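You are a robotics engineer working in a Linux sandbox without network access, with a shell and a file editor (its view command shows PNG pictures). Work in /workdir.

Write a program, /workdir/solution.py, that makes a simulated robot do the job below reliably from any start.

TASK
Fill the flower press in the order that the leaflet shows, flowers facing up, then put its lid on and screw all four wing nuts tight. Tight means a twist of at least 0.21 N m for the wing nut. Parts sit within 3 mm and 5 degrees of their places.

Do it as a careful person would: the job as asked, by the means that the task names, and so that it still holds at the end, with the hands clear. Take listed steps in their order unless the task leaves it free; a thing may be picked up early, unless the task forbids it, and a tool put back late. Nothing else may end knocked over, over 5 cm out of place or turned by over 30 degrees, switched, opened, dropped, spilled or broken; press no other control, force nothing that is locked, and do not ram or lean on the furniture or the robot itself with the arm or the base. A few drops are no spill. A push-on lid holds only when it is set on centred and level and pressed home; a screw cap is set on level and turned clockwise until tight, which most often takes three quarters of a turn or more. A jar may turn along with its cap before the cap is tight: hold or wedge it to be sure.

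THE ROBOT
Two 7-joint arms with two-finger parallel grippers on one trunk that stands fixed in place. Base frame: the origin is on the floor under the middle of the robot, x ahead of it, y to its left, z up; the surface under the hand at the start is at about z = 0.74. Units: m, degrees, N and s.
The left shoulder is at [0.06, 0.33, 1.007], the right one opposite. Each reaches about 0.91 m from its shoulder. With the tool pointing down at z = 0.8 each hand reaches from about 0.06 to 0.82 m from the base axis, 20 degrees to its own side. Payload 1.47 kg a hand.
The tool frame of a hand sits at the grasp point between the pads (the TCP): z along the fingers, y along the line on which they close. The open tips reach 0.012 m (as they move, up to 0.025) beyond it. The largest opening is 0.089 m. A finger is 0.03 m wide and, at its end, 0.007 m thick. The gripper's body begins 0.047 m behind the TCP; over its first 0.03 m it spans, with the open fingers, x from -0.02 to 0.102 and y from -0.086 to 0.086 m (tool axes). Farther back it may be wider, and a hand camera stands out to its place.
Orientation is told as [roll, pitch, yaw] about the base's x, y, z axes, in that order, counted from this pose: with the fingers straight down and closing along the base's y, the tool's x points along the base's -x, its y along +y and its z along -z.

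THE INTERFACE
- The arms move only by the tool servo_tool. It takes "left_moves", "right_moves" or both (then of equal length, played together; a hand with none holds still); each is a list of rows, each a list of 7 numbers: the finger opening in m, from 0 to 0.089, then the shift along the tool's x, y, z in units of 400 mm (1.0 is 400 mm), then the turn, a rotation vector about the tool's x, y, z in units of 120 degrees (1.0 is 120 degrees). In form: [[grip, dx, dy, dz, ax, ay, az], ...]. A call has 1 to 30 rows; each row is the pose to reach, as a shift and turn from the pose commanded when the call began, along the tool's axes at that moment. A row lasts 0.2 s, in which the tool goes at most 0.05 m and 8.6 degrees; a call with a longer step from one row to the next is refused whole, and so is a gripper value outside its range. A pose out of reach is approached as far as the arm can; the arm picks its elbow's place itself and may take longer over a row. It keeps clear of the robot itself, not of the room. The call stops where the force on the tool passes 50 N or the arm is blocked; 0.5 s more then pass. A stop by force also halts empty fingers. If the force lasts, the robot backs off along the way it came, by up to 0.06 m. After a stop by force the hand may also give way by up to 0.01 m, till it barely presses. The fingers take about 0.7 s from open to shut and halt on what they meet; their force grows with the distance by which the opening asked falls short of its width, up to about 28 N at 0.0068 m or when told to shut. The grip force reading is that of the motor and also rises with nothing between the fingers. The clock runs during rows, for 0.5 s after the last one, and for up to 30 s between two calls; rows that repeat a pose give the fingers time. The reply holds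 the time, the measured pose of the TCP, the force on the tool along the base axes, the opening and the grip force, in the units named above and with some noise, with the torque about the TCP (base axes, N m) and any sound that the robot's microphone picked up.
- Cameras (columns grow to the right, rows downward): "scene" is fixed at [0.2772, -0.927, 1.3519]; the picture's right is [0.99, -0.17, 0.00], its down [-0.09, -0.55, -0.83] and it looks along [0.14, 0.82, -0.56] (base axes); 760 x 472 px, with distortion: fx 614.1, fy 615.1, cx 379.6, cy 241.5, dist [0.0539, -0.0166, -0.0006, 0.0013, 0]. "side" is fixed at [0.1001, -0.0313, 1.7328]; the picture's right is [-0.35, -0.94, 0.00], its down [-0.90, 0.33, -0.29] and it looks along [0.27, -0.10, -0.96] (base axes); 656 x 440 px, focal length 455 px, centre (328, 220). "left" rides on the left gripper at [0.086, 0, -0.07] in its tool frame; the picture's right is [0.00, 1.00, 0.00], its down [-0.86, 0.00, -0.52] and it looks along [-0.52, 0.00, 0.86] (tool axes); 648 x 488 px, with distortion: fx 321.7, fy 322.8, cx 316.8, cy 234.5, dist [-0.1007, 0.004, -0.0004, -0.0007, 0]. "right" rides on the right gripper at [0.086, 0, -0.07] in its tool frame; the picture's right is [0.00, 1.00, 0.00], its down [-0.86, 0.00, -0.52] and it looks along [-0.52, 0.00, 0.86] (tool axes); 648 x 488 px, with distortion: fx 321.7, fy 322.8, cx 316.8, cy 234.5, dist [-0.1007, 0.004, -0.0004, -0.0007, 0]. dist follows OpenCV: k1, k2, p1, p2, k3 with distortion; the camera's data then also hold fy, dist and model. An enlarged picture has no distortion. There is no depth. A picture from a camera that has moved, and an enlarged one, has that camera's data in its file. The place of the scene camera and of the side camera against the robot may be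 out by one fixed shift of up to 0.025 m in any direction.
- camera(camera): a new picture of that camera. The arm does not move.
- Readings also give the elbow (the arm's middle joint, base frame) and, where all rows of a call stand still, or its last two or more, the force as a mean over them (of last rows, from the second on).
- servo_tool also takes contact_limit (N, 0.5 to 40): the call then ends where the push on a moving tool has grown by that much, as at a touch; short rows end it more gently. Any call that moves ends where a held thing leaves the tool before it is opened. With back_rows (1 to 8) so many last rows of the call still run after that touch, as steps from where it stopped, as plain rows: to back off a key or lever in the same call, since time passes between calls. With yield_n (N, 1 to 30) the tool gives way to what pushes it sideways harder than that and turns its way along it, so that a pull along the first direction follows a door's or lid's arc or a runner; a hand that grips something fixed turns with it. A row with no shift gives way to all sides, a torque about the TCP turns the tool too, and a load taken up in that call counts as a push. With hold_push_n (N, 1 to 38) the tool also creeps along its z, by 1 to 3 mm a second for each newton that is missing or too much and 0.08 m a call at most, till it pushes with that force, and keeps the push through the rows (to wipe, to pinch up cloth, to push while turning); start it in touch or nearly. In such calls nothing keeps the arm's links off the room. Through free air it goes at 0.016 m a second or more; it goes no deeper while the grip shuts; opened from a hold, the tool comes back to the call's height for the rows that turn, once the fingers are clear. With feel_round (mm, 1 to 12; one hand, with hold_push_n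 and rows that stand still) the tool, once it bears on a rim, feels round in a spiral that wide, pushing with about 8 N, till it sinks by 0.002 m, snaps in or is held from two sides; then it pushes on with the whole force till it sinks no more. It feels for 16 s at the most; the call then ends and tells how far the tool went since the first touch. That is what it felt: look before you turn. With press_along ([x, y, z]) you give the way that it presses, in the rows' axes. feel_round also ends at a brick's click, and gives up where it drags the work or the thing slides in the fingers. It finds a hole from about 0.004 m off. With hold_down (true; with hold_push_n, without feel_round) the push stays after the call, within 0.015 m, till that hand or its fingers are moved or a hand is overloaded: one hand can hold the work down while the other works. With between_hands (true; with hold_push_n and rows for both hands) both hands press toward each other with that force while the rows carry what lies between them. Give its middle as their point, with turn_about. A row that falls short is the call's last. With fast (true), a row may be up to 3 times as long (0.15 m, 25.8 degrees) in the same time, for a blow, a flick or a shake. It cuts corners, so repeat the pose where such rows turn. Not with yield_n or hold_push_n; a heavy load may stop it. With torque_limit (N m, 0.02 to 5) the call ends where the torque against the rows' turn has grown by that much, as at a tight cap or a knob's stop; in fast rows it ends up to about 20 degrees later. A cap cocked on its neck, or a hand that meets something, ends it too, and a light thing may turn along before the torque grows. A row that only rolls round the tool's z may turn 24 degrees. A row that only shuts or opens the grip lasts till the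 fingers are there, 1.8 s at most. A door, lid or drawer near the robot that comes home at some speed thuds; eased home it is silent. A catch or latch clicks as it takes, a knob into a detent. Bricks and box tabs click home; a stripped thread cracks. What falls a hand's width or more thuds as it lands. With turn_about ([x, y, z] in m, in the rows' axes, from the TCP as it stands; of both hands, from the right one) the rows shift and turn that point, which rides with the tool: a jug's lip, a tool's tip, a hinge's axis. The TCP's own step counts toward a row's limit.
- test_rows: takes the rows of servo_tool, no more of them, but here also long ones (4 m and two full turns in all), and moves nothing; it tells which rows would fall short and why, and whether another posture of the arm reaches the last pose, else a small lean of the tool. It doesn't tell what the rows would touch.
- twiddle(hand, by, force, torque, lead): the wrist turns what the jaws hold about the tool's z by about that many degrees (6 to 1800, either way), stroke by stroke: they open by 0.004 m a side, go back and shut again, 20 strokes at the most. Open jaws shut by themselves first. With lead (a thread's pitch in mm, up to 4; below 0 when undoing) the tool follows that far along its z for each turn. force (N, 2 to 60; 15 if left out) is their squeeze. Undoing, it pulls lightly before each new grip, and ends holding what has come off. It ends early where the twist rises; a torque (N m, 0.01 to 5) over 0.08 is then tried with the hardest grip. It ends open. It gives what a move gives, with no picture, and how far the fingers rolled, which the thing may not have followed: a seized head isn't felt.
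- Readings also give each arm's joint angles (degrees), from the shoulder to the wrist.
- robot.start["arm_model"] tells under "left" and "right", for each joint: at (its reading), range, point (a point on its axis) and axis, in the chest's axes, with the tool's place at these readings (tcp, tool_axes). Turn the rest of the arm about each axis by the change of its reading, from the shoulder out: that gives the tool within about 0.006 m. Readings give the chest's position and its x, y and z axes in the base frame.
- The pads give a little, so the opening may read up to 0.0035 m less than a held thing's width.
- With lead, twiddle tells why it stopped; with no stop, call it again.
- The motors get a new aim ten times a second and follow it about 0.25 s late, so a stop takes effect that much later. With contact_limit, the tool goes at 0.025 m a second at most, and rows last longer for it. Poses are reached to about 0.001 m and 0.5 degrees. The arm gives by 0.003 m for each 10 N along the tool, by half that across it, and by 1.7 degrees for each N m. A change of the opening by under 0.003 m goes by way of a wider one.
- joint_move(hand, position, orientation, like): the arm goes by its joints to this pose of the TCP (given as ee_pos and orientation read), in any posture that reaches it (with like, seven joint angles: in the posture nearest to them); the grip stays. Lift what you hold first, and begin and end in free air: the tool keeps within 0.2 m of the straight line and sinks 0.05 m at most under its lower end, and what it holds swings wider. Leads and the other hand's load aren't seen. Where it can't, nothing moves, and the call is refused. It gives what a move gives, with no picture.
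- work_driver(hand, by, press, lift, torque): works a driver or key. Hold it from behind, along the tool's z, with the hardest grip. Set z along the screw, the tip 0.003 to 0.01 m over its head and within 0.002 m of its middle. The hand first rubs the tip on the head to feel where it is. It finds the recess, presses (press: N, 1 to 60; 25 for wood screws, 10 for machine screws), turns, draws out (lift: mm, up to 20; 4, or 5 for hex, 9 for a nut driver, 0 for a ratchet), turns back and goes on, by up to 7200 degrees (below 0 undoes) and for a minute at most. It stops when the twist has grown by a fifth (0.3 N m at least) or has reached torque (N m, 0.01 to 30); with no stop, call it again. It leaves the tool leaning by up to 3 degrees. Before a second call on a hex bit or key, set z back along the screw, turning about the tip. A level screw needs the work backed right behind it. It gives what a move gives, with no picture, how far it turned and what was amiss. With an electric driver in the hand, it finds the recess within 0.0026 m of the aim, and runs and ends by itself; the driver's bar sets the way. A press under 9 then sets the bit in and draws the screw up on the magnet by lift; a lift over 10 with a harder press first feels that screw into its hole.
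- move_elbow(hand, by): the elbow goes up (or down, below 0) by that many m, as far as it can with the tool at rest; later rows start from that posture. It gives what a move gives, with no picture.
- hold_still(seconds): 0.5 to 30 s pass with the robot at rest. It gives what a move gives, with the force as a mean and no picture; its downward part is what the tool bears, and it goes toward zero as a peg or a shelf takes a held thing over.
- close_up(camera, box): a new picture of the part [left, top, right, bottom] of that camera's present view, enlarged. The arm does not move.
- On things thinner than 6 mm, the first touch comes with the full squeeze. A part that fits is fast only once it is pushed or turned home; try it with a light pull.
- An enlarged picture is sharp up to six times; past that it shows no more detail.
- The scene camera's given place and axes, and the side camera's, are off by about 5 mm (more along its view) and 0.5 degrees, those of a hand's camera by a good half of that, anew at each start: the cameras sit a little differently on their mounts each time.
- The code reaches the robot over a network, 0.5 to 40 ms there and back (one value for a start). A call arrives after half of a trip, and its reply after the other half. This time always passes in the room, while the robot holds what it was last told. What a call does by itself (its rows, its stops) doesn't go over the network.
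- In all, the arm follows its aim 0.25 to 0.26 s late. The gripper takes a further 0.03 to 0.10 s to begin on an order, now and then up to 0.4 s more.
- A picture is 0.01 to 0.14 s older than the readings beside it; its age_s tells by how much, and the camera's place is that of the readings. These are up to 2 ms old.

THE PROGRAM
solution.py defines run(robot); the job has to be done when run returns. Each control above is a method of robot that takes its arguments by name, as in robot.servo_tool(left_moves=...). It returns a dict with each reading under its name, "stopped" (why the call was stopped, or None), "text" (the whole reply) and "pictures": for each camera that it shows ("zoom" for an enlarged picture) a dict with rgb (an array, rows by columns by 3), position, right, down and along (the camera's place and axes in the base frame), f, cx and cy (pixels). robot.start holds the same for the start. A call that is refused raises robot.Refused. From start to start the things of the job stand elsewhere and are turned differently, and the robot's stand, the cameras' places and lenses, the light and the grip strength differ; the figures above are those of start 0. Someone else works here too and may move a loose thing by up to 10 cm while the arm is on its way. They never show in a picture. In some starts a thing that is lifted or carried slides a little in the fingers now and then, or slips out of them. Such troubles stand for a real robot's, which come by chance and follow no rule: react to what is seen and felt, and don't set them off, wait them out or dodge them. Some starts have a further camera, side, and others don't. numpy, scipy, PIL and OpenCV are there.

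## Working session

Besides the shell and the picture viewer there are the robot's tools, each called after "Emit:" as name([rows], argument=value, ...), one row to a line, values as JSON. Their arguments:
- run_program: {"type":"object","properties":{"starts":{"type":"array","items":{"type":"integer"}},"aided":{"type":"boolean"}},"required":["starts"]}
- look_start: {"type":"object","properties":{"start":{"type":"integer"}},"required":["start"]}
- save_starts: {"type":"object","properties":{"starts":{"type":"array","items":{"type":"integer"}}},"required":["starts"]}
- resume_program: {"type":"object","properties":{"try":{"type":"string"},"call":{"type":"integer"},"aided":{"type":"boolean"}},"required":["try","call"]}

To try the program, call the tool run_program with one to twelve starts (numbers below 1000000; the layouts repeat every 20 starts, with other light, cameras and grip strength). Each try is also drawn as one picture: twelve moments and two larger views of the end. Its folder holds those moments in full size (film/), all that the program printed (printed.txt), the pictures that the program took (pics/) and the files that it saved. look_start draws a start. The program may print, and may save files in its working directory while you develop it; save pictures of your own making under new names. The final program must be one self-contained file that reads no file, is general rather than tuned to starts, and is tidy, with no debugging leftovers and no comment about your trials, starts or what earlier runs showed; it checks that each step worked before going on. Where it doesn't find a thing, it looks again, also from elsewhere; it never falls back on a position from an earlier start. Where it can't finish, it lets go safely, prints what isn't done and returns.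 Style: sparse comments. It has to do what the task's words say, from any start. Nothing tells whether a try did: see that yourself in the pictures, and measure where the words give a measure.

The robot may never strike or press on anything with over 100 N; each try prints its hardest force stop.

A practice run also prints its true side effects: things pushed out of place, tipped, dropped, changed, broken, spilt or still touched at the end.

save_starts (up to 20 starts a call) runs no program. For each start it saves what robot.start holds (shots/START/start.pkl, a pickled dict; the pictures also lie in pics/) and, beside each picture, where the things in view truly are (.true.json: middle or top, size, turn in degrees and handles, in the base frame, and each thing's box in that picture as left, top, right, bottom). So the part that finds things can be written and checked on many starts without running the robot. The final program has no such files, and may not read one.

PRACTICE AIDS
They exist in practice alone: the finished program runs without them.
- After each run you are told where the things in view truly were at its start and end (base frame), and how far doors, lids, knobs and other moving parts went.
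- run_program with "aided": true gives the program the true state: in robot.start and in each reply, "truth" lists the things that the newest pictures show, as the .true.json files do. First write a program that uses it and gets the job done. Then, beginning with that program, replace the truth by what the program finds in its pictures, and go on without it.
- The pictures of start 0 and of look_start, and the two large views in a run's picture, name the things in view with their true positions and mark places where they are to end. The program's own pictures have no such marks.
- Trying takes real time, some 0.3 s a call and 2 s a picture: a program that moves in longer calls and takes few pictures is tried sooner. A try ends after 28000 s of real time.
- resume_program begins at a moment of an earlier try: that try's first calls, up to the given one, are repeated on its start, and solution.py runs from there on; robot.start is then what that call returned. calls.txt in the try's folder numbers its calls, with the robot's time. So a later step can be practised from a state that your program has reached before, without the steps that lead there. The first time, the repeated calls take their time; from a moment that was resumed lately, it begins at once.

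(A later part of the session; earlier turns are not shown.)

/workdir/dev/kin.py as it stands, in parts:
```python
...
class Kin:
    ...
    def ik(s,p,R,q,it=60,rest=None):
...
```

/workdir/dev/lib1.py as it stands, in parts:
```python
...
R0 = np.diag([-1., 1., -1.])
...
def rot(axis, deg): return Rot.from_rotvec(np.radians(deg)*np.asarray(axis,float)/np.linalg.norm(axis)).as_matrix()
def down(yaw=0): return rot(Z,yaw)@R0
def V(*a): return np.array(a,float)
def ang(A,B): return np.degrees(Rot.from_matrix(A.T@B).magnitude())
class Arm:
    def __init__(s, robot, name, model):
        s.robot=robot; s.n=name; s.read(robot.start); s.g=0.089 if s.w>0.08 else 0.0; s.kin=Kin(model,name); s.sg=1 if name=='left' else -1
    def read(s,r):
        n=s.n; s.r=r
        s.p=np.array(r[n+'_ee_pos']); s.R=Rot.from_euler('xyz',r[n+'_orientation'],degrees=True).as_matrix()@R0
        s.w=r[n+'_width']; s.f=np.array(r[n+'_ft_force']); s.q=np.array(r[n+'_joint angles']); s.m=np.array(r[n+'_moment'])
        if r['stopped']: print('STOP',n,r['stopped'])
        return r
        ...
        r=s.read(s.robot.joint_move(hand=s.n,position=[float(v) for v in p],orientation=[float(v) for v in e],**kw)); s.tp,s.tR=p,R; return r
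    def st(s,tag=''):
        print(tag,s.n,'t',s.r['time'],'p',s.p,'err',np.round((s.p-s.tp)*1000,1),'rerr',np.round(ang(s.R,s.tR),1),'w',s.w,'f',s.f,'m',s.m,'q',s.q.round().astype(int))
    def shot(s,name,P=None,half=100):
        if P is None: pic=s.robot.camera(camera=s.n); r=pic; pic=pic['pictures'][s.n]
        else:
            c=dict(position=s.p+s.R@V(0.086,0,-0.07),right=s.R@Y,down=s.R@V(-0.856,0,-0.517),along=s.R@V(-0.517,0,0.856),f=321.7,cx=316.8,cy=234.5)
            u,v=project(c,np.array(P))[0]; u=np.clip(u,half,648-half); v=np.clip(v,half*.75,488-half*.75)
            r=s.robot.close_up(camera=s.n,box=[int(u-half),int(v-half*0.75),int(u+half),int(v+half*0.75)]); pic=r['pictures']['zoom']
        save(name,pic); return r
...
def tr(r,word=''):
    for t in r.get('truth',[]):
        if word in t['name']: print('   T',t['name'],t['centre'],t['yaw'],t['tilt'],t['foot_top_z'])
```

Emit:
run_program(starts=[0,21,42,63], aided=true)

```text
start 0: the program ran to its end; ended at 95 s after 68 calls; force stops 0; side effects: none; picture: runs/005_start0/film.png
truly, at the start (base frame, m): corrugated card middle [0.36, 0.14, 0.808], turned -90.0 degrees; pansy blotter middle [0.514, -0.36, 0.808], turned -90.0 degrees; corrugated card middle [0.435, 0.14, 0.808], turned -90.0 degrees; fern blotter middle [0.439, -0.5, 0.808], turned -90.0 degrees; corrugated card middle [0.51, 0.14, 0.808], turned -90.0 degrees; marigold blotter middle [0.364, -0.375, 0.808], turned -90.0 degrees; flower press lid middle [0.5, -0.017, 0.76], turned -90.0 degrees; wing nut middle [0.484, -0.317, 0.756], turned 111.0 degrees; wing nut middle [0.605, -0.035, 0.756], turned -135.0 degrees; wing nut middle [0.356, 0.052, 0.756], turned -106.0 degrees; wing nut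 middle [0.419, -0.291, 0.756], turned 136.0 degrees; flower press base middle [0.48, -0.185, 0.768], turned -90.0 degrees; flower press drawing board middle [0.47, -0.185, 0.75], turned -90.0 degrees
truly, at the end (base frame, m): corrugated card middle [0.36, 0.14, 0.808], turned -90.0 degrees; pansy blotter middle [0.514, -0.36, 0.808], turned -90.0 degrees; corrugated card middle [0.435, 0.14, 0.808], turned -90.0 degrees; fern blotter middle [0.439, -0.5, 0.808], turned -90.0 degrees; corrugated card middle [0.51, 0.14, 0.808], turned -90.0 degrees; marigold blotter middle [0.364, -0.375, 0.808], turned -90.0 degrees; flower press lid middle [0.5, -0.017, 0.76], turned -90.0 degrees; wing nut middle [0.484, -0.317, 0.756], turned 111.0 degrees; wing nut middle [0.605, -0.035, 0.756], turned -135.0 degrees; wing nut middle [0.356, 0.052, 0.756], turned -106.0 degrees; wing nut middle [0.419, -0.291, 0.756], turned 136.0 degrees; flower press leaflet middle [0.771, -0.114, 0.873], turned -92.0 degrees; flower press base middle [0.48, -0.185, 0.768], turned -90.0 degrees; flower press drawing board middle [0.47, -0.185, 0.75], turned -90.0 degrees
[0, 0, 0] 1 0 [-0.1, -0.1, 0.0] [-0.1, -0.1, 0.0] [-0.1, -0.1, 0.0] [-0.1, -0.1, 0.0] [0.0, 0.0, 0.0]
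[0.1, 0, -0.1] 4 0 [-0.1, -0.4, -0.2] [0.0, -0.4, -0.4] [0.1, -0.5, -0.3] [0.1, -0.4, -0.3] [0.0, 0.0, 0.0]
[0, 0.05, 0] 2 0 [0.8, 0.0, 1.5] [0.7, 0.3, 1.4] [0.8, 0.3, 1.5] [0.7, 0.3, 1.5] [0.0, 0.0, 0.0]
[0, -0.05, 0] 2 3 [-0.5, -1.1, 1.0] [-0.6, -1.1, 0.9] [-0.6, -1.1, 0.9] [-0.6, -1.1, 0.9] [0.0, 0.0, 0.0]
[0.001, 0, 0] 1 0 [-0.5, -1.3, 0.8] [-0.6, -1.2, 0.8] [-0.6, -1.2, 0.8] [-0.6, -1.2, 0.8] [0.0, 0.0, 0.0]
[0.001, 0, 0] 1 0 [-0.4, -0.5, 1.0] [-0.5, -0.4, 0.9] [-0.5, -0.4, 0.9] [-0.5, -0.4, 0.9] [0.0, 0.0, 0.0]
[-0.001, 0, 0] 1 0 [0.5, -0.4, 0.9] [0.5, -0.4, 0.9] [0.5, -0.4, 0.9] [0.5, -0.4, 0.9] [0.0, 0.0, 0.0]
[0, 0.0005, 0] 1 0 [-0.5, -1.0, 0.9] [-0.4, -1.0, 1.0] [-0.4, -1.0, 1.0] [-0.4, -1.0, 1.0] [0.0, 0.0, 0.0]
[0, 0.0005, 0] 1 0 [-0.2, -0.2, 0.9] [-0.2, -0.2, 0.8] [-0.2, -0.2, 0.8] [-0.2, -0.2, 0.8] [0.0, 0.0, 0.0]
[0, 0.0005, 0] 1 0 [-0.1, 0.2, 1.0] [-0.1, 0.2, 0.9] [-0.1, 0.2, 1.0] [-0.1, 0.2, 1.0] [0.0, 0.0, 0.0]
[0, -0.0005, 0] 1 0 [-0.1, 0.7, 0.9] [-0.1, 0.7, 1.0] [-0.1, 0.7, 1.0] [-0.1, 0.7, 1.0] [0.0, 0.0, 0.0]
[0, 0, -0.02] 10 0 [0.0, 0.1, 0.3] [0.1, -0.0, 0.5] [0.1, -0.0, 0.5] [0.1, -0.0, 0.5] [0.0, 0.0, 0.0]
[0, 0, 0.02] 10 0 [0.1, -0.7, 0.5] [-0.2, -0.7, 0.0] [-0.2, -0.7, 0.0] [-0.2, -0.7, 0.0] [0.0, 0.0, 0.0]
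[0, 0, -0.001] 1 0 [-0.4, -0.5, -0.3] [-0.3, -0.5, -0.2] [-0.3, -0.5, -0.2] [-0.3, -0.5, -0.2] [0.0, 0.0, 0.0]
[0, 0, -0.001] 1 0 [0.5, -0.4, 0.8] [0.2, -0.2, 0.4] [0.2, -0.2, 0.4] [0.2, -0.2, 0.4] [0.0, 0.0, 0.0]
[0.1, 0, 0] 4 0 [0.1, 1.6, -0.2] [-0.4, 1.4, -0.2] [-0.3, 1.4, -0.2] [-0.4, 1.4, -0.2] [0.0, 0.0, 0.0]
[-0.01, 0, 0] 4 0 [0.1, 0.2, 0.3] [0.2, 0.2, 0.1] [0.2, 0.2, 0.1] [0.2, 0.2, 0.1] [0.0, 0.0, 0.0]
real 89.022132396698

start 21: the program ran to its end; ended at 98 s after 68 calls; force stops 0; side effects: none; picture: runs/005_start21/film.png
truly, at the start (base frame, m): corrugated card middle [0.51, 0.24, 0.808], turned -90.0 degrees; pansy blotter middle [0.664, -0.26, 0.808], turned -90.0 degrees; corrugated card middle [0.585, 0.24, 0.808], turned -90.0 degrees; fern blotter middle [0.589, -0.4, 0.808], turned -90.0 degrees; corrugated card middle [0.66, 0.24, 0.808], turned -90.0 degrees; marigold blotter middle [0.514, -0.275, 0.808], turned -90.0 degrees; flower press lid middle [0.65, 0.083, 0.76], turned -90.0 degrees; wing nut middle [0.54, 0.308, 0.756], turned -47.0 degrees; wing nut middle [0.759, 0.092, 0.756], turned -175.0 degrees; wing nut middle [0.731, -0.151, 0.756], turned 39.0 degrees; wing nut middle [0.515, 0.035, 0.756], turned -75.0 degrees; flower press base middle [0.63, -0.085, 0.768], turned -90.0 degrees; flower press drawing board middle [0.62, -0.085, 0.75], turned -90.0 degrees
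truly, at the end (base frame, m): corrugated card middle [0.51, 0.24, 0.808], turned -90.0 degrees; pansy blotter middle [0.664, -0.26, 0.808], turned -90.0 degrees; corrugated card middle [0.585, 0.24, 0.808], turned -90.0 degrees; fern blotter middle [0.589, -0.4, 0.808], turned -90.0 degrees; corrugated card middle [0.66, 0.24, 0.808], turned -90.0 degrees; marigold blotter middle [0.514, -0.275, 0.808], turned -90.0 degrees; flower press lid middle [0.65, 0.083, 0.76], turned -90.0 degrees; wing nut middle [0.54, 0.308, 0.756], turned -47.0 degrees; wing nut middle [0.759, 0.092, 0.756], turned -175.0 degrees; wing nut middle [0.731, -0.151, 0.756], turned 39.0 degrees; wing nut middle [0.515, 0.035, 0.756], turned -75.0 degrees; flower press base middle [0.63, -0.085, 0.768], turned -90.0 degrees; flower press drawing board middle [0.62, -0.085, 0.75], turned -90.0 degrees; flower press leaflet middle [0.921, -0.109, 0.873], turned -93.0 degrees
[0, 0, 0] 1 0 [0.0, 0.0, 0.0] [0.0, 0.0, 0.0] [0.0, 0.0, 0.0] [0.0, 0.0, 0.0] [0.0, 0.0, 0.0]
[0.1, 0, -0.1] 4 0 [0.7, -0.1, 1.7] [0.6, 0.5, 1.7] [0.6, 0.5, 1.8] [0.6, 0.5, 1.7] [0.0, 0.0, 0.0]
[0, 0.05, 0] 2 0 [0.6, 0.0, 0.7] [1.0, -0.4, 0.2] [1.0, -0.4, 0.2] [1.0, -0.4, 0.2] [0.0, 0.0, 0.0]
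[0, -0.05, 0] 2 3 [0.0, -1.2, 0.4] [-0.1, -1.1, 0.5] [-0.1, -1.1, 0.4] [-0.1, -1.1, 0.4] [0.0, 0.0, 0.0]
[0.001, 0, 0] 1 0 [0.5, -0.6, 0.2] [0.4, -0.5, 0.4] [0.5, -0.5, 0.3] [0.4, -0.5, 0.3] [0.0, 0.0, 0.0]
[0.001, 0, 0] 1 0 [0.2, -1.2, 0.5] [0.1, -1.1, 0.5] [0.1, -1.1, 0.5] [0.1, -1.1, 0.5] [0.0, 0.0, 0.0]
[-0.001, 0, 0] 1 0 [0.3, -0.6, 0.4] [0.4, -0.6, 0.5] [0.3, -0.6, 0.5] [0.3, -0.6, 0.5] [0.0, 0.0, 0.0]
[0, 0.0005, 0] 1 0 [0.3, -1.1, 0.5] [0.3, -1.1, 0.5] [0.4, -1.1, 0.5] [0.3, -1.1, 0.5] [0.0, 0.0, 0.0]
[0, 0.0005, 0] 1 0 [0.7, -0.7, 0.3] [0.6, -0.9, 0.3] [0.6, -0.9, 0.3] [0.6, -0.8, 0.3] [0.0, 0.0, 0.0]
[0, 0.0005, 0] 1 0 [0.0, -0.1, 0.3] [0.0, -0.2, 0.3] [0.0, -0.2, 0.3] [0.0, -0.2, 0.3] [0.0, 0.0, 0.0]
[0, -0.0005, 0] 1 0 [0.0, 0.3, 0.3] [0.0, 0.3, 0.3] [0.0, 0.3, 0.3] [0.0, 0.3, 0.3] [0.0, 0.0, 0.0]
[0, 0, -0.02] 10 0 [0.2, -0.2, 0.5] [0.2, -0.2, 0.7] [0.2, -0.2, 0.7] [0.2, -0.2, 0.7] [0.0, 0.0, 0.0]
[0, 0, 0.02] 10 0 [0.0, 0.4, 0.0] [0.0, 0.4, -0.2] [0.0, 0.4, -0.2] [0.0, 0.4, -0.2] [0.0, 0.0, 0.0]
[0, 0, -0.001] 1 0 [0.0, 0.0, -0.1] [0.1, 0.0, 0.0] [0.1, 0.0, 0.0] [0.1, 0.0, 0.0] [0.0, 0.0, 0.0]
[0, 0, -0.001] 1 0 [0.1, 0.0, 1.0] [0.1, 0.0, 1.0] [0.1, 0.0, 1.0] [0.1, 0.0, 1.0] [0.0, 0.0, 0.0]
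[0.1, 0, 0] 4 0 [-0.2, -0.8, -0.5] [-0.3, -0.9, 0.1] [-0.3, -0.9, 0.1] [-0.3, -0.9, 0.1] [0.0, 0.0, 0.0]
[-0.01, 0, 0] 4 0 [0.0, 0.1, 0.1] [0.0, 0.1, 0.1] [0.0, 0.1, 0.1] [0.0, 0.1, 0.1] [0.0, 0.0, 0.0]
real 87.05720925331116

start 42: the program ran to its end; ended at 95 s after 68 calls; force stops 0; side effects: none; picture: runs/005_start42/film.png
truly, at the start (base frame, m): corrugated card middle [0.41, 0.19, 0.808], turned -90.0 degrees; pansy blotter middle [0.564, -0.31, 0.808], turned -90.0 degrees; corrugated card middle [0.485, 0.19, 0.808], turned -90.0 degrees; fern blotter middle [0.489, -0.45, 0.808], turned -90.0 degrees; corrugated card middle [0.56, 0.19, 0.808], turned -90.0 degrees; marigold blotter middle [0.414, -0.325, 0.808], turned -90.0 degrees; flower press lid middle [0.55, 0.033, 0.76], turned -90.0 degrees; wing nut middle [0.414, 0.097, 0.756], turned 58.0 degrees; wing nut middle [0.346, -0.251, 0.748], turned 122.0 degrees; wing nut middle [0.352, -0.329, 0.748], turned -77.0 degrees; wing nut middle [0.652, -0.286, 0.756], turned -81.0 degrees; flower press base middle [0.53, -0.135, 0.768], turned -90.0 degrees; flower press drawing board middle [0.52, -0.135, 0.75], turned -90.0 degrees; flower press leaflet middle [0.822, -0.192, 0.873], turned -90.0 degrees
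truly, at the end (base frame, m): corrugated card middle [0.41, 0.19, 0.808], turned -90.0 degrees; pansy blotter middle [0.564, -0.31, 0.808], turned -90.0 degrees; corrugated card middle [0.485, 0.19, 0.808], turned -90.0 degrees; fern blotter middle [0.489, -0.45, 0.808], turned -90.0 degrees; corrugated card middle [0.56, 0.19, 0.808], turned -90.0 degrees; marigold blotter middle [0.414, -0.325, 0.808], turned -90.0 degrees; flower press lid middle [0.55, 0.033, 0.76], turned -90.0 degrees; wing nut middle [0.414, 0.097, 0.756], turned 58.0 degrees; wing nut middle [0.346, -0.251, 0.748], turned 122.0 degrees; wing nut middle [0.352, -0.329, 0.748], turned -77.0 degrees; wing nut middle [0.652, -0.286, 0.756], turned -81.0 degrees; flower press base middle [0.53, -0.135, 0.768], turned -90.0 degrees; flower press drawing board middle [0.52, -0.135, 0.75], turned -90.0 degrees; flower press leaflet middle [0.822, -0.192, 0.873], turned -90.0 degrees
[0, 0, 0] 1 0 [-0.1, -0.1, 0.0] [-0.1, -0.1, 0.0] [0.0, -0.1, 0.1] [0.0, -0.1, 0.0] [0.0, 0.0, 0.0]
[0.1, 0, -0.1] 4 0 [1.8, 1.7, -0.3] [2.2, 1.2, -0.4] [2.2, 1.2, -0.4] [2.2, 1.2, -0.4] [0.0, -0.1, 0.0]
[0, 0.05, 0] 2 0 [1.9, 0.9, -1.1] [1.8, 1.4, -0.8] [1.8, 1.4, -0.8] [1.8, 1.4, -0.8] [0.0, -0.1, 0.1]
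[0, -0.05, 0] 2 3 [2.3, 1.0, -1.3] [2.3, 1.1, -1.3] [2.3, 1.1, -1.3] [2.3, 1.1, -1.3] [0.0, -0.1, 0.0]
[0.001, 0, 0] 1 0 [1.7, 0.2, -0.5] [1.6, 0.3, -0.6] [1.6, 0.3, -0.6] [1.6, 0.3, -0.6] [0.0, -0.1, 0.0]
[0.001, 0, 0] 1 0 [1.6, 1.0, -0.3] [1.6, 1.0, -0.3] [1.5, 1.0, -0.3] [1.5, 1.0, -0.3] [0.0, -0.1, 0.0]
[-0.001, 0, 0] 1 0 [0.1, 0.6, -0.4] [0.2, 0.5, -0.4] [0.2, 0.5, -0.4] [0.2, 0.5, -0.4] [0.0, -0.1, 0.0]
[0, 0.0005, 0] 1 0 [0.2, -0.0, -0.4] [0.2, -0.0, -0.4] [0.2, -0.0, -0.4] [0.2, -0.0, -0.4] [0.0, -0.1, 0.0]
[0, 0.0005, 0] 1 0 [0.2, -0.5, -0.4] [0.2, -0.5, -0.4] [0.2, -0.5, -0.4] [0.2, -0.5, -0.4] [0.0, -0.1, 0.0]
[0, 0.0005, 0] 1 0 [-0.2, -0.2, 0.7] [-0.2, -0.2, 0.7] [-0.2, -0.2, 0.7] [-0.2, -0.2, 0.7] [0.0, -0.1, 0.0]
[0, -0.0005, 0] 1 0 [-0.2, 0.3, 0.7] [-0.2, 0.3, 0.7] [-0.2, 0.3, 0.7] [-0.2, 0.3, 0.7] [0.0, -0.1, 0.0]
[0, 0, -0.02] 10 0 [0.0, 0.5, 0.1] [-0.1, 0.6, 0.3] [-0.1, 0.6, 0.2] [-0.1, 0.6, 0.2] [0.0, -0.1, 0.0]
[0, 0, 0.02] 10 0 [0.2, 1.2, -0.3] [0.0, 1.1, -0.5] [0.1, 1.1, -0.5] [0.1, 1.1, -0.5] [0.0, -0.1, 0.0]
[0, 0, -0.001] 1 0 [0.0, 0.9, -0.7] [0.1, 0.9, -0.6] [0.0, 0.9, -0.6] [0.1, 0.9, -0.6] [0.0, -0.1, 0.0]
[0, 0, -0.001] 1 0 [0.4, 0.7, -0.1] [0.3, 0.5, -0.1] [0.4, 0.5, -0.1] [0.4, 0.5, -0.1] [0.0, -0.1, 0.1]
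[0.1, 0, 0] 4 0 [-1.1, 1.5, -1.8] [-0.7, 1.2, -1.7] [-0.7, 1.3, -1.7] [-0.7, 1.2, -1.7] [0.0, -0.1, 0.1]
[-0.01, 0, 0] 4 0 [-1.0, 0.2, 0.0] [-0.9, -0.1, -0.4] [-1.0, -0.1, -0.4] [-0.9, -0.1, -0.4] [0.0, -0.1, 0.0]
real 84.52103233337402

start 63: the program ran to its end; ended at 97 s after 68 calls; force stops 0; side effects: none; picture: runs/005_start63/film.png
truly, at the start (base frame, m): corrugated card middle [0.46, 0.09, 0.808], turned -90.0 degrees; pansy blotter middle [0.614, -0.41, 0.808], turned -90.0 degrees; corrugated card middle [0.535, 0.09, 0.808], turned -90.0 degrees; fern blotter middle [0.539, -0.55, 0.808], turned -90.0 degrees; corrugated card middle [0.61, 0.09, 0.808], turned -90.0 degrees; marigold blotter middle [0.464, -0.425, 0.808], turned -90.0 degrees; flower press lid middle [0.6, -0.067, 0.76], turned -90.0 degrees; wing nut middle [0.641, 0.084, 0.756], turned -68.0 degrees; wing nut middle [0.674, -0.386, 0.756], turned -90.0 degrees; wing nut middle [0.484, -0.312, 0.756], turned -54.0 degrees; wing nut middle [0.683, -0.231, 0.756], turned 164.0 degrees; flower press base middle [0.58, -0.235, 0.768], turned -90.0 degrees; flower press drawing board middle [0.57, -0.235, 0.75], turned -90.0 degrees
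truly, at the end (base frame, m): corrugated card middle [0.46, 0.09, 0.808], turned -90.0 degrees; pansy blotter middle [0.614, -0.41, 0.808], turned -90.0 degrees; corrugated card middle [0.535, 0.09, 0.808], turned -90.0 degrees; fern blotter middle [0.539, -0.55, 0.808], turned -90.0 degrees; corrugated card middle [0.61, 0.09, 0.808], turned -90.0 degrees; marigold blotter middle [0.464, -0.425, 0.808], turned -90.0 degrees; flower press lid middle [0.6, -0.067, 0.76], turned -90.0 degrees; wing nut middle [0.641, 0.084, 0.756], turned -68.0 degrees; wing nut middle [0.674, -0.386, 0.756], turned -90.0 degrees; wing nut middle [0.484, -0.312, 0.756], turned -54.0 degrees; wing nut middle [0.683, -0.231, 0.756], turned 164.0 degrees; flower press base middle [0.58, -0.235, 0.768], turned -90.0 degrees; flower press drawing board middle [0.57, -0.235, 0.75], turned -90.0 degrees; flower press leaflet middle [0.86, -0.294, 0.873], turned -87.0 degrees
[0, 0, 0] 1 0 [-0.1, -0.2, 0.0] [-0.1, -0.2, 0.0] [-0.1, -0.2, 0.0] [-0.1, -0.2, 0.0] [0.0, -0.1, 0.0]
[0.1, 0, -0.1] 4 0 [-0.6, -1.4, 0.4] [-0.7, -1.2, 0.2] [-0.7, -1.2, 0.3] [-0.7, -1.2, 0.3] [0.0, -0.1, 0.0]
[0, 0.05, 0] 2 0 [0.6, -1.6, 0.7] [0.6, -1.7, 0.8] [0.6, -1.7, 0.8] [0.6, -1.7, 0.7] [0.0, -0.1, 0.0]
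[0, -0.05, 0] 2 3 [0.2, -0.3, -0.2] [0.2, -0.3, -0.2] [0.2, -0.3, -0.2] [0.2, -0.3, -0.2] [0.0, -0.1, 0.0]
[0.001, 0, 0] 1 0 [-0.2, 0.5, -0.2] [-0.3, 0.5, -0.3] [-0.3, 0.5, -0.3] [-0.3, 0.5, -0.3] [0.0, -0.1, 0.0]
[0.001, 0, 0] 1 0 [-0.5, 0.0, -0.0] [-0.5, 0.0, -0.1] [-0.5, 0.0, -0.1] [-0.5, 0.0, -0.1] [0.0, -0.1, 0.0]
[-0.001, 0, 0] 1 0 [0.5, 0.0, -0.1] [0.5, 0.0, -0.1] [0.5, 0.0, -0.1] [0.5, 0.0, -0.1] [0.0, -0.1, 0.0]
[0, 0.0005, 0] 1 0 [0.5, -0.5, -0.1] [0.5, -0.5, -0.1] [0.5, -0.5, -0.1] [0.5, -0.5, -0.1] [0.0, -0.1, 0.0]
[0, 0.0005, 0] 1 0 [0.5, -1.0, -0.1] [0.5, -1.0, -0.1] [0.5, -1.0, -0.1] [0.5, -1.0, -0.1] [0.0, -0.1, 0.0]
[0, 0.0005, 0] 1 0 [-0.3, -0.9, -0.2] [-0.3, -1.0, -0.1] [-0.3, -1.0, -0.2] [-0.3, -1.0, -0.2] [0.0, -0.1, 0.0]
[0, -0.0005, 0] 1 0 [-0.3, -0.5, -0.2] [-0.3, -0.5, -0.2] [-0.3, -0.4, -0.1] [-0.3, -0.4, -0.2] [0.0, -0.1, 0.0]
[0, 0, -0.02] 10 0 [-0.6, -0.6, 0.3] [-0.6, -0.5, 0.4] [-0.6, -0.5, 0.4] [-0.6, -0.5, 0.4] [0.0, -0.1, 0.0]
[0, 0, 0.02] 10 0 [-0.2, -0.6, -0.5] [-0.2, -0.5, 0.4] [-0.2, -0.5, 0.4] [-0.2, -0.5, 0.4] [0.0, -0.1, 0.0]
[0, 0, -0.001] 1 0 [0.0, -0.7, 0.3] [0.0, -0.7, 0.4] [0.0, -0.7, 0.4] [0.0, -0.7, 0.4] [0.0, -0.1, 0.0]
[0, 0, -0.001] 1 0 [-0.2, -0.6, 0.6] [-0.1, -0.6, 0.7] [-0.1, -0.6, 0.7] [-0.1, -0.6, 0.7] [0.0, -0.1, 0.0]
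[0.1, 0, 0] 4 0 [-1.0, 0.2, 0.5] [-0.9, 0.0, 0.4] [-1.0, 0.0, 0.4] [-1.0, 0.0, 0.4] [0.0, -0.1, 0.0]
[-0.01, 0, 0] 4 0 [-1.1, -0.2, 0.8] [-1.1, -0.1, 0.9] [-1.1, -0.2, 0.9] [-1.1, -0.1, 0.9] [0.0, -0.1, 0.0]
real 87.92879915237427
```

```bash
cd /workdir
python3 - <<'E'
import re
s=open('/workdir/dev/lib1.py').read()
a=s.index('class Arm:'); b=s.index('    def st(s')
new='''LOG=open('log.txt','w')
def log(*a): print(*a,file=LOG,flush=True)
class Arm:
    def __init__(s, robot, name, model):
        s.robot=robot; s.n=name; s.read(robot.start); s.cp=s.p.copy(); s.cR=s.R; s.g=0.089 if s.w>0.08 else 0.0; s.kin=Kin(model,name); s.sg=1 if name=='left' else -1
    def read(s,r):
        n=s.n; s.r=r
        s.p=np.array(r[n+'_ee_pos']); s.R=Rot.from_euler('xyz',r[n+'_orientation'],degrees=True).as_matrix()@R0
        s.w=r[n+'_width']; s.f=np.array(r[n+'_ft_force']); s.q=np.array(r[n+'_joint angles']); s.m=np.array(r[n+'_moment'])
        if r['stopped']: log('STOP',n,r['stopped'])
        ex=[l for l in r['text'].split('\\n') if not l.startswith(('time','left_','right_','chest'))]
        if ex: log('   text:',ex)
        return r
    def sync(s): s.cp=s.p.copy(); s.cR=s.R
    def play(s,poses,g=None,**kw):
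        if g is not None: s.g=g
        while poses:
            k=0
            while k<min(30,len(poses)) and ang(s.cR,poses[k][1])<170: k+=1
            part,poses=poses[:k],poses[k:]
            rows=[[float(v) for v in [q[2] if len(q)>2 else s.g,*(s.cR.T@(q[0]-s.cp)/0.4),*(np.degrees(Rot.from_matrix(s.cR.T@q[1]).as_rotvec())/120)]] for q in part]
            s.g=rows[-1][0]
            r=s.read(s.robot.servo_tool(**{s.n+'_moves':rows},**kw)); s.cp,s.cR=np.array(part[-1][0]),part[-1][1]
            if r['stopped'] or 'hold_push_n' in kw: s.sync()
            elif np.linalg.norm(s.f)<3 and np.linalg.norm(s.p-s.cp)<0.004:
                s.cp=s.cp+0.15*(s.p-s.cp)
                s.cR=s.cR@Rot.from_rotvec(0.3*Rot.from_matrix(s.cR.T@s.R).as_rotvec()).as_matrix()
            s.tp,s.tR=part[-1][:2]
            if r['stopped']: break
        return r
    def path(s,p0,R0_,p,R,step=0.045,turn=8):
        rv=Rot.from_matrix(R0_.T@R).as_rotvec()
        n=max(1,int(np.ceil(max(np.linalg.norm(p-p0)/step,np.degrees(np.linalg.norm(rv))/turn))))
        return [(p0+(p-p0)*i/n, R0_@Rot.from_rotvec(rv*i/n).as_matrix()) for i in range(1,n+1)]
    def go(s,p=None,R=None,g=None,step=0.045,turn=8,hold=0,**kw):
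        p=s.cp if p is None else np.asarray(p,float); R=s.cR if R is None else R
        poses=s.path(s.cp,s.cR,p,R,step,turn)
        return s.play(poses+[poses[-1]]*hold,g,**kw)
    def exact(s,p,R=None,g=None,tol=0.0006,tries=3,**kw):
        R=s.cR if R is None else R
        s.go(p,R,g,hold=1,**kw)
        for i in range(tries):
            e=s.p-p
            if np.linalg.norm(e)<tol: break
            t=s.cp-0.7*e
            s.play([(t+V(0,0,0.0015),R),(t,R),(t,R)])
    def grip(s,g): return s.play([(s.cp,s.cR)],g)
    def jump(s,p,R,like=None):
        kw={} if like is None else {'like':[float(v) for v in like]}
        e=Rot.from_matrix(R@R0).as_euler('xyz',degrees=True)
        r=s.read(s.robot.joint_move(hand=s.n,position=[float(v) for v in p],orientation=[float(v) for v in e],**kw)); s.tp,s.tR=p,R; s.cp,s.cR=np.array(p),R; return r
'''
s=s[:a]+new+s[b:]
s=s.replace("        print(tag,s.n,'t'","        log(tag,s.n,'t'").replace("print('   T'","log('   T'").replace("if word in t['name']:","if word in t['name'] and (t['tilt']<80 or 'nut' in word):")
open('/workdir/dev/lib1.py','w').write(s)
E
cat > dev/e2.py <<'E'
TIP=0.023
REST=np.radians([0,0,0,90,0,60,0.])
def sheet(A,B,S,C,top,thick,al,tag):
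    sg=A.sg
    a=np.radians(al); z=V(0,-sg*np.cos(a),-np.sin(a)); x=V(0,-sg*np.sin(a),np.cos(a)); R=np.stack([x,np.cross(z,x),z],1)
    off=V(0,sg*0.048,0)-TIP*z
    pre=S+off+V(0,sg*0.035,0)
    q,ok=A.kin.ik(pre+V(0,0,0.14),R,np.radians([-50,40,20,100,35,85,-140]),rest=REST)
    A.go([A.p[0],A.p[1],max(A.p[2],1.0)],g=0.02)
    A.jump(pre+V(0,0,0.14),R,np.degrees(q)); A.st('jump')
    B.go(V(C[0]-0.02,C[1]-sg*0.14,1.0),g=0.089); 
    B.jump(V(C[0]-0.02,C[1]-sg*0.07,1.0),R0,[40,0,0,100,0,70,-140]); B.st()
    A.go(pre,R); A.st('pre')
    A.go(S+off,R,step=0.01,hold=1); A.st('in')
    A.grip(0); A.st('shut')
    off=A.p-S; off[0]=0
    A.go(A.cp+V(0,0,0.03),step=0.01)
    A.go(A.cp+V(0,0,0.12)); 
    th=25
    Rl=rot(X,sg*th)@rot(Y,90)
    low=V(C[0],C[1]-sg*0.059,top+0.0015)+Rl@V(-thick/2,0,0)
    pl=low+Rl@(off+V(0,sg*0.06,0))
    A.go(pl+V(0,0,0.14),Rl@R); A.st('over')
    A.go(pl+V(0,sg*0.007,0.04),Rl@R)
    A.go(pl+V(0,sg*0.007,0.003),Rl@R,step=0.008)
    A.exact(pl,Rl@R,step=0.003,tol=0.0008,tries=2); A.st('down')
    tr(B.shot(tag+'a',C,130),tag[0]=='c' and 'card' or 'blotter')
    lower=1 if A.R[2,1]<0 else -1
    w=0.018
    R1=A.cR
    z2=V(0,-sg*np.cos(np.pi/4),-np.sin(np.pi/4)); R2=np.stack([X,np.cross(z2,X),z2],1)
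    th0=np.radians(th); poses=[]
    rv=Rot.from_matrix(R1.T@R2).as_rotvec(); n=12
    th1=np.arcsin((max(0.768,top+0.005)-top)/0.12)
    for i in range(1,n+1):
        k=i/n; Ri=R1@Rot.from_rotvec(rv*min(1,k*1.5)).as_matrix(); t=th0+(th1-th0)*k
        E=V(C[0],C[1]-sg*0.059+sg*0.12*np.cos(t),top+0.12*np.sin(t))
        ov=0.012+(0.004-0.012)*k
        d=Ri[:,2].copy(); d[0]=0; d/=np.linalg.norm(d)
        F=E+d*ov; wi=thick+(w-thick)*min(1,k*2)
        poses.append((F-Ri@V(0,lower*wi/2,TIP),Ri,wi))
    A.play(poses); A.st('low');  tr(B.shot(tag+'c',C,130),tag[0]=='c' and 'card' or 'blotter')
    A.go(A.cp+V(0,sg*0.010,0),step=0.002); A.st('out')
    A.go(A.cp+V(0,sg*0.01,0.03),step=0.015)
    tr(B.shot(tag+'d',C,130),tag[0]=='c' and 'card' or 'blotter')
    A.go(A.cp+V(0,sg*0.05,0.2))
def things(r,word): return [t for t in r['truth'] if word in t['name']]
def run(robot):
    t0=time.time(); s0=robot.start
    L,R=Arm(robot,'left',robot.start),Arm(robot,'right',robot.start)
    C=V(*things(s0,'base')[0]['centre']); C[2]=0.758
    top=0.758
    for i,(cx,b) in enumerate(((0.03,(0.0345,-0.175)),(-0.045,(-0.0405,-0.315)),(-0.12,(-0.1155,-0.19)))):
        sheet(L,R,C+V(cx,0.325,0.05),C,top,0.003,8,'c%d'%i); top+=0.003
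        sheet(R,L,C+V(*b,0.05),C,top,0.002,22,'b%d'%i); top+=0.002
    log('real',time.time()-t0)
E
cat dev/kin.py dev/lib1.py dev/e2.py > solution.py
```

```text
(no output)
```

Emit:
run_program(starts=[0,10,9], aided=true)

```text
start 0: the program ran to its end; ended at 181 s after 125 calls; force stops 0; side effects: none; picture: runs/006_start0/film.png
truly, at the start (base frame, m): corrugated card middle [0.36, 0.14, 0.808], turned -90.0 degrees; pansy blotter middle [0.514, -0.36, 0.808], turned -90.0 degrees; corrugated card middle [0.435, 0.14, 0.808], turned -90.0 degrees; fern blotter middle [0.439, -0.5, 0.808], turned -90.0 degrees; corrugated card middle [0.51, 0.14, 0.808], turned -90.0 degrees; marigold blotter middle [0.364, -0.375, 0.808], turned -90.0 degrees; flower press lid middle [0.5, -0.017, 0.76], turned -90.0 degrees; wing nut middle [0.484, -0.317, 0.756], turned 111.0 degrees; wing nut middle [0.605, -0.035, 0.756], turned -135.0 degrees; wing nut middle [0.356, 0.052, 0.756], turned -106.0 degrees; wing nut middle [0.419, -0.291, 0.756], turned 136.0 degrees; flower press base middle [0.48, -0.185, 0.768], turned -90.0 degrees; flower press drawing board middle [0.47, -0.185, 0.75], turned -90.0 degrees
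truly, at the end (base frame, m): corrugated card middle [0.479, -0.187, 0.768], turned -90.0 degrees; pansy blotter middle [0.48, -0.186, 0.761], turned -91.0 degrees; corrugated card middle [0.479, -0.187, 0.763], turned -90.0 degrees; fern blotter middle [0.48, -0.185, 0.766], turned -90.0 degrees; corrugated card middle [0.48, -0.187, 0.758], turned -90.0 degrees; marigold blotter middle [0.48, -0.183, 0.771], turned -90.0 degrees; flower press lid middle [0.5, -0.017, 0.76], turned -90.0 degrees; wing nut middle [0.484, -0.317, 0.756], turned 111.0 degrees; wing nut middle [0.605, -0.035, 0.756], turned -135.0 degrees; wing nut middle [0.356, 0.052, 0.756], turned -106.0 degrees; wing nut middle [0.419, -0.291, 0.756], turned 136.0 degrees; flower press base middle [0.48, -0.185, 0.768], turned -90.0 degrees; flower press drawing board middle [0.47, -0.185, 0.75], turned -90.0 degrees; flower press leaflet middle [0.771, -0.114, 0.873], turned -92.0 degrees

start 10: the program crashed; ended at 34 s after 24 calls; force stops 0; side effects: none; picture: runs/006_start10/film.png
truly, at the start (base frame, m): corrugated card middle [0.51, 0.14, 0.808], turned -90.0 degrees; pansy blotter middle [0.665, -0.36, 0.808], turned -90.0 degrees; corrugated card middle [0.585, 0.14, 0.808], turned -90.0 degrees; fern blotter middle [0.59, -0.5, 0.808], turned -90.0 degrees; corrugated card middle [0.66, 0.14, 0.808], turned -90.0 degrees; marigold blotter middle [0.515, -0.375, 0.808], turned -90.0 degrees; flower press lid middle [0.69, -0.019, 0.76], turned 99.0 degrees; wing nut middle [0.701, -0.302, 0.756], turned -156.0 degrees; wing nut middle [0.557, -0.341, 0.756], turned -37.0 degrees; wing nut middle [0.448, -0.105, 0.748], turned -153.0 degrees; wing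 nut middle [0.565, -0.286, 0.756], turned 71.0 degrees; flower press base middle [0.63, -0.185, 0.768], turned -90.0 degrees; flower press drawing board middle [0.62, -0.185, 0.75], turned -90.0 degrees
truly, at the end (base frame, m): corrugated card middle [0.51, 0.14, 0.808], turned -90.0 degrees; pansy blotter middle [0.665, -0.36, 0.808], turned -90.0 degrees; corrugated card middle [0.585, 0.14, 0.808], turned -90.0 degrees; fern blotter middle [0.59, -0.5, 0.808], turned -90.0 degrees; corrugated card middle [0.63, -0.185, 0.758], turned -89.0 degrees; marigold blotter middle [0.515, -0.375, 0.808], turned -90.0 degrees; flower press lid middle [0.69, -0.019, 0.76], turned 99.0 degrees; wing nut middle [0.701, -0.302, 0.756], turned -156.0 degrees; wing nut middle [0.557, -0.341, 0.756], turned -37.0 degrees; wing nut middle [0.448, -0.105, 0.748], turned -153.0 degrees; wing nut middle [0.565, -0.286, 0.756], turned 71.0 degrees; flower press base middle [0.63, -0.185, 0.768], turned -90.0 degrees; flower press drawing board middle [0.62, -0.185, 0.75], turned -90.0 degrees; flower press leaflet middle [0.919, -0.105, 0.873], turned -86.0 degrees
Traceback (most recent call last):
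  File "solution.py", line 167, in run
    sheet(R,L,C+V(*b,0.05),C,top,0.002,22,'b%d'%i); top+=0.002
    ~~~~~^^^^^^^^^^^^^^^^^^^^^^^^^^^^^^^^^^^^^^^^^
  File "solution.py", line 124, in sheet
    B.jump(V(C[0]-0.02,C[1]-sg*0.07,1.0),R0,[40,0,0,100,0,70,-140]); B.st()
    ~~~~~~^^^^^^^^^^^^^^^^^^^^^^^^^^^^^^^^^^^^^^^^^^^^^^^^^^^^^^^^^
  File "solution.py", line 90, in jump
    r=s.read(s.robot.joint_move(hand=s.n,position=[float(v) for v in p],orientation=[float(v) for v in e],**kw)); s.tp,s.tR=p,R; s.cp,s.cR=np.array(p),R; return r
             ~~~~~~~~~~~~~~~~~~^^^^^^^^^^^^^^^^^^^^^^^^^^^^^^^^^^^^^^^^^^^^^^^^^^^^^^^^^^^^^^^^^^^^^^^^^^^^^^^^
Refused: it found no way there; nothing moved

start 9: the program ran to its end; ended at 179 s after 124 calls; force stops 0; side effects: none; picture: runs/006_start9/film.png
truly, at the start (base frame, m): corrugated card middle [0.31, 0.24, 0.808], turned -90.0 degrees; pansy blotter middle [0.464, -0.26, 0.808], turned -90.0 degrees; corrugated card middle [0.385, 0.24, 0.808], turned -90.0 degrees; fern blotter middle [0.389, -0.4, 0.808], turned -90.0 degrees; corrugated card middle [0.46, 0.24, 0.808], turned -90.0 degrees; marigold blotter middle [0.314, -0.275, 0.808], turned -90.0 degrees; flower press lid middle [0.45, 0.083, 0.76], turned -90.0 degrees; wing nut middle [0.348, 0.018, 0.756], turned -133.0 degrees; wing nut middle [0.252, 0.229, 0.745], turned -100.0 degrees; wing nut middle [0.32, 0.134, 0.756], turned 158.0 degrees; wing nut middle [0.351, -0.327, 0.756], turned -168.0 degrees; flower press base middle [0.43, -0.085, 0.768], turned -90.0 degrees; flower press drawing board middle [0.42, -0.085, 0.75], turned -90.0 degrees; flower press leaflet middle [0.719, -0.169, 0.873], turned -98.0 degrees
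truly, at the end (base frame, m): corrugated card middle [0.429, -0.085, 0.768], turned -91.0 degrees; pansy blotter middle [0.429, -0.086, 0.761], turned -91.0 degrees; corrugated card middle [0.43, -0.087, 0.763], turned -90.0 degrees; fern blotter middle [0.429, -0.086, 0.766], turned -92.0 degrees; corrugated card middle [0.43, -0.087, 0.758], turned -90.0 degrees; marigold blotter middle [0.43, -0.084, 0.771], turned -91.0 degrees; flower press lid middle [0.45, 0.083, 0.76], turned -90.0 degrees; wing nut middle [0.348, 0.018, 0.756], turned -133.0 degrees; wing nut middle [0.252, 0.229, 0.745], turned -100.0 degrees; wing nut middle [0.32, 0.134, 0.756], turned 158.0 degrees; wing nut middle [0.351, -0.327, 0.756], turned -168.0 degrees; flower press base middle [0.43, -0.085, 0.768], turned -90.0 degrees; flower press drawing board middle [0.42, -0.085, 0.75], turned -90.0 degrees; flower press leaflet middle [0.719, -0.169, 0.873], turned -98.0 degrees
```

```bash
cd /workdir; grep -E "^(down|low|   T|STOP|   text|real)" runs/006_start0/log.txt | cut -c1-150 | head -24; tail -1 runs/006_start0/log.txt
cat > dev/e4.py <<'E'
TIP=0.023
def things(r,word): return [t for t in r['truth'] if word in t['name']]
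def run(robot):
    t0=time.time(); s0=robot.start
    M=pickle.loads(MODEL)
    L,R=Arm(robot,'left',M),Arm(robot,'right',M)
    C=V(0.48,-0.185,0.757); lid=V(0.5,-0.017,0.757)
    L.go(V(0.45,0.15,1.05),g=0.089)
    # lid: bar along y, close along x
    Rl=down(90)
    q,ok=R.kin.ik(lid+V(0,0,0.2),Rl,np.radians([20,20,0,100,0,70,-60]))
    R.jump(lid+V(0,0,0.2),Rl,np.degrees(q)); R.st('jump')
    R.go(lid+V(0,0,0.08),g=0.04)
    R.shot('lid0',lid,150)
    R.exact(lid+V(0,0,0.003+TIP),step=0.02); R.st('at lid')
    R.grip(0); R.st('shut'); off=R.p-lid; off[0]=0
    R.go(R.cp+V(0,0,0.07),step=0.02); R.st('up')
    R.go(V(C[0],C[1],0.80)+off+V(0,0,0.009))
    R.exact(V(C[0],C[1],0.792)+off+V(0,0,0.009),tol=0.0005); R.st('over')
    R.shot('lid1')
    L.jump(V(C[0]-0.06,C[1]+0.17,0.93),rot(Z,-60)@rot(Y,-15)@R0,[40,0,0,100,0,70,-140]) if False else None
    R.go(V(C[0],C[1],0.768)+off+V(0,0,0.009),step=0.002,contact_limit=5); R.st('down')
    tr(R.shot('lid2'),'lid')
    R.grip(0.04); R.go(R.cp+V(0,0,0.1)); tr(R.shot('lid3'),'')
    # nut
    n=V(0.419,-0.291,0.748); yaw=136-180
    R.go(n+V(0,0,0.15),down(yaw+180),g=0.02); R.st('nut over')
    R.go(n+V(0,0,0.06)); R.shot('nut0',n,60)
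    R.exact(n+V(0,0,0.0095+TIP),step=0.01,tol=0.0005); R.st('at nut')
    R.grip(0); R.st('shut'); R.shot('nut1',n,60)
    R.go(R.cp+V(0,0,0.06),step=0.02); R.st('up'); tr(R.shot('nut2',R.p+V(0,0,-0.03),60),'nut')
    b=V(C[0]-0.054,C[1]-0.054,0.788)
    R.go(b+V(0,0,0.04+TIP),down(175)); R.st('over bolt')
    R.exact(b+V(0,0,0.012+TIP),step=0.01,tol=0.0005); R.st('at bolt'); tr(R.shot('nut3',b,60),'nut')
    log('real',time.time()-t0)
E
python3 - <<'E'
import pickle
st=pickle.load(open('/workdir/shots/0/start.pkl','rb'))
open('/workdir/dev/model0.py','w').write('import pickle\nMODEL=%r\n'%pickle.dumps({k:st[k] for k in ('arm_model','chest axes','chest position')}))
E
cat dev/model0.py dev/kin.py dev/lib1.py dev/e4.py > solution.py
```

```text
   text: ["left joints allow a turn about the tool's z of: [20.0, -360.0]"]
   text: ["right joints allow a turn about the tool's z of: [350.0, -50.0]"]
   text: ["left joints allow a turn about the tool's z of: [20.0, -330.0]"]
   text: ["left joints allow a turn about the tool's z of: [20.0, -330.0]"]
   text: ["left joints allow a turn about the tool's z of: [20.0, -330.0]"]
   text: ["left joints allow a turn about the tool's z of: [20.0, -330.0]"]
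   text: ["left joints allow a turn about the tool's z of: [30.0, -310.0]"]
   text: ["left joints allow a turn about the tool's z of: [150.0, -200.0]"]
   text: ["left joints allow a turn about the tool's z of: [130.0, -210.0]"]
   text: ["left joints allow a turn about the tool's z of: [130.0, -220.0]"]
   text: ["left joints allow a turn about the tool's z of: [130.0, -220.0]"]
down left t 19.6 p [ 0.4823 -0.1259  0.8161] err [-0.4  0.1 -0.1] rerr 0.3 w 0.0027 f [0.  0.1 0. ] m [-0.01 -0.01 -0.02] q [  8  41  29 108  82  42 -
   T corrugated card [0.48, -0.19, 0.787] -90.0 24 [0.761, 0.813]
   text: ["left joints allow a turn about the tool's z of: [250.0, -200.0]"]
low left t 22.5 p [ 0.4804 -0.1173  0.787 ] err [ 0.4  0.  -0.8] rerr 0.1 w 0.0183 f [ 1.1 -0.6  0.7] m [-0.04  0.01 -0.02] q [ 20  36  24 112  74  22
   T corrugated card [0.48, -0.187, 0.762] -90.0 4 [0.757, 0.767]
   text: ["left joints allow a turn about the tool's z of: [250.0, -210.0]"]
   text: ["left joints allow a turn about the tool's z of: [250.0, -200.0]"]
   T corrugated card [0.48, -0.187, 0.758] -90.0 0 [0.757, 0.76]
   text: ["left joints allow a turn about the tool's z of: [170.0, -170.0]"]
   text: ["right joints allow a turn about the tool's z of: [350.0, -10.0]"]
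   text: ["left joints allow a turn about the tool's z of: [170.0, -180.0]"]
   text: ["right joints allow a turn about the tool's z of: [330.0, -90.0]"]
   text: ["right joints allow a turn about the tool's z of: [330.0, -90.0]"]
real 275.18669748306274
```

Emit:
resume_program(try="006_start0", call=125, aided=true)

```text
start 0: the program ran to its end; ended at 219 s after 36 calls; force stops 0; side effects: press nut d is still touched; picture: runs/007_start0/film.png
truly, at the start (base frame, m): corrugated card middle [0.36, 0.14, 0.808], turned -90.0 degrees; pansy blotter middle [0.514, -0.36, 0.808], turned -90.0 degrees; corrugated card middle [0.435, 0.14, 0.808], turned -90.0 degrees; fern blotter middle [0.439, -0.5, 0.808], turned -90.0 degrees; corrugated card middle [0.51, 0.14, 0.808], turned -90.0 degrees; marigold blotter middle [0.364, -0.375, 0.808], turned -90.0 degrees; flower press lid middle [0.5, -0.017, 0.76], turned -90.0 degrees; wing nut middle [0.484, -0.317, 0.756], turned 111.0 degrees; wing nut middle [0.605, -0.035, 0.756], turned -135.0 degrees; wing nut middle [0.356, 0.052, 0.756], turned -106.0 degrees; wing nut middle [0.419, -0.291, 0.756], turned 136.0 degrees; flower press base middle [0.48, -0.185, 0.768], turned -90.0 degrees; flower press drawing board middle [0.47, -0.185, 0.75], turned -90.0 degrees
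truly, at the end (base frame, m): corrugated card middle [0.48, -0.184, 0.768], turned -89.0 degrees; pansy blotter middle [0.48, -0.186, 0.761], turned -91.0 degrees; corrugated card middle [0.48, -0.187, 0.764], turned -90.0 degrees; fern blotter middle [0.48, -0.183, 0.766], turned -91.0 degrees; corrugated card middle [0.48, -0.187, 0.758], turned -90.0 degrees; marigold blotter middle [0.48, -0.183, 0.771], turned -90.0 degrees; flower press lid middle [0.48, -0.184, 0.784], turned -90.0 degrees; wing nut middle [0.484, -0.317, 0.756], turned 111.0 degrees; wing nut middle [0.605, -0.035, 0.756], turned -135.0 degrees; wing nut middle [0.356, 0.052, 0.756], turned -106.0 degrees; wing nut middle [0.426, -0.239, 0.798], turned 175.0 degrees; flower press base middle [0.48, -0.185, 0.768], turned -90.0 degrees; flower press drawing board middle [0.47, -0.185, 0.75], turned -90.0 degrees; flower press leaflet middle [0.771, -0.114, 0.873], turned -92.0 degrees
```

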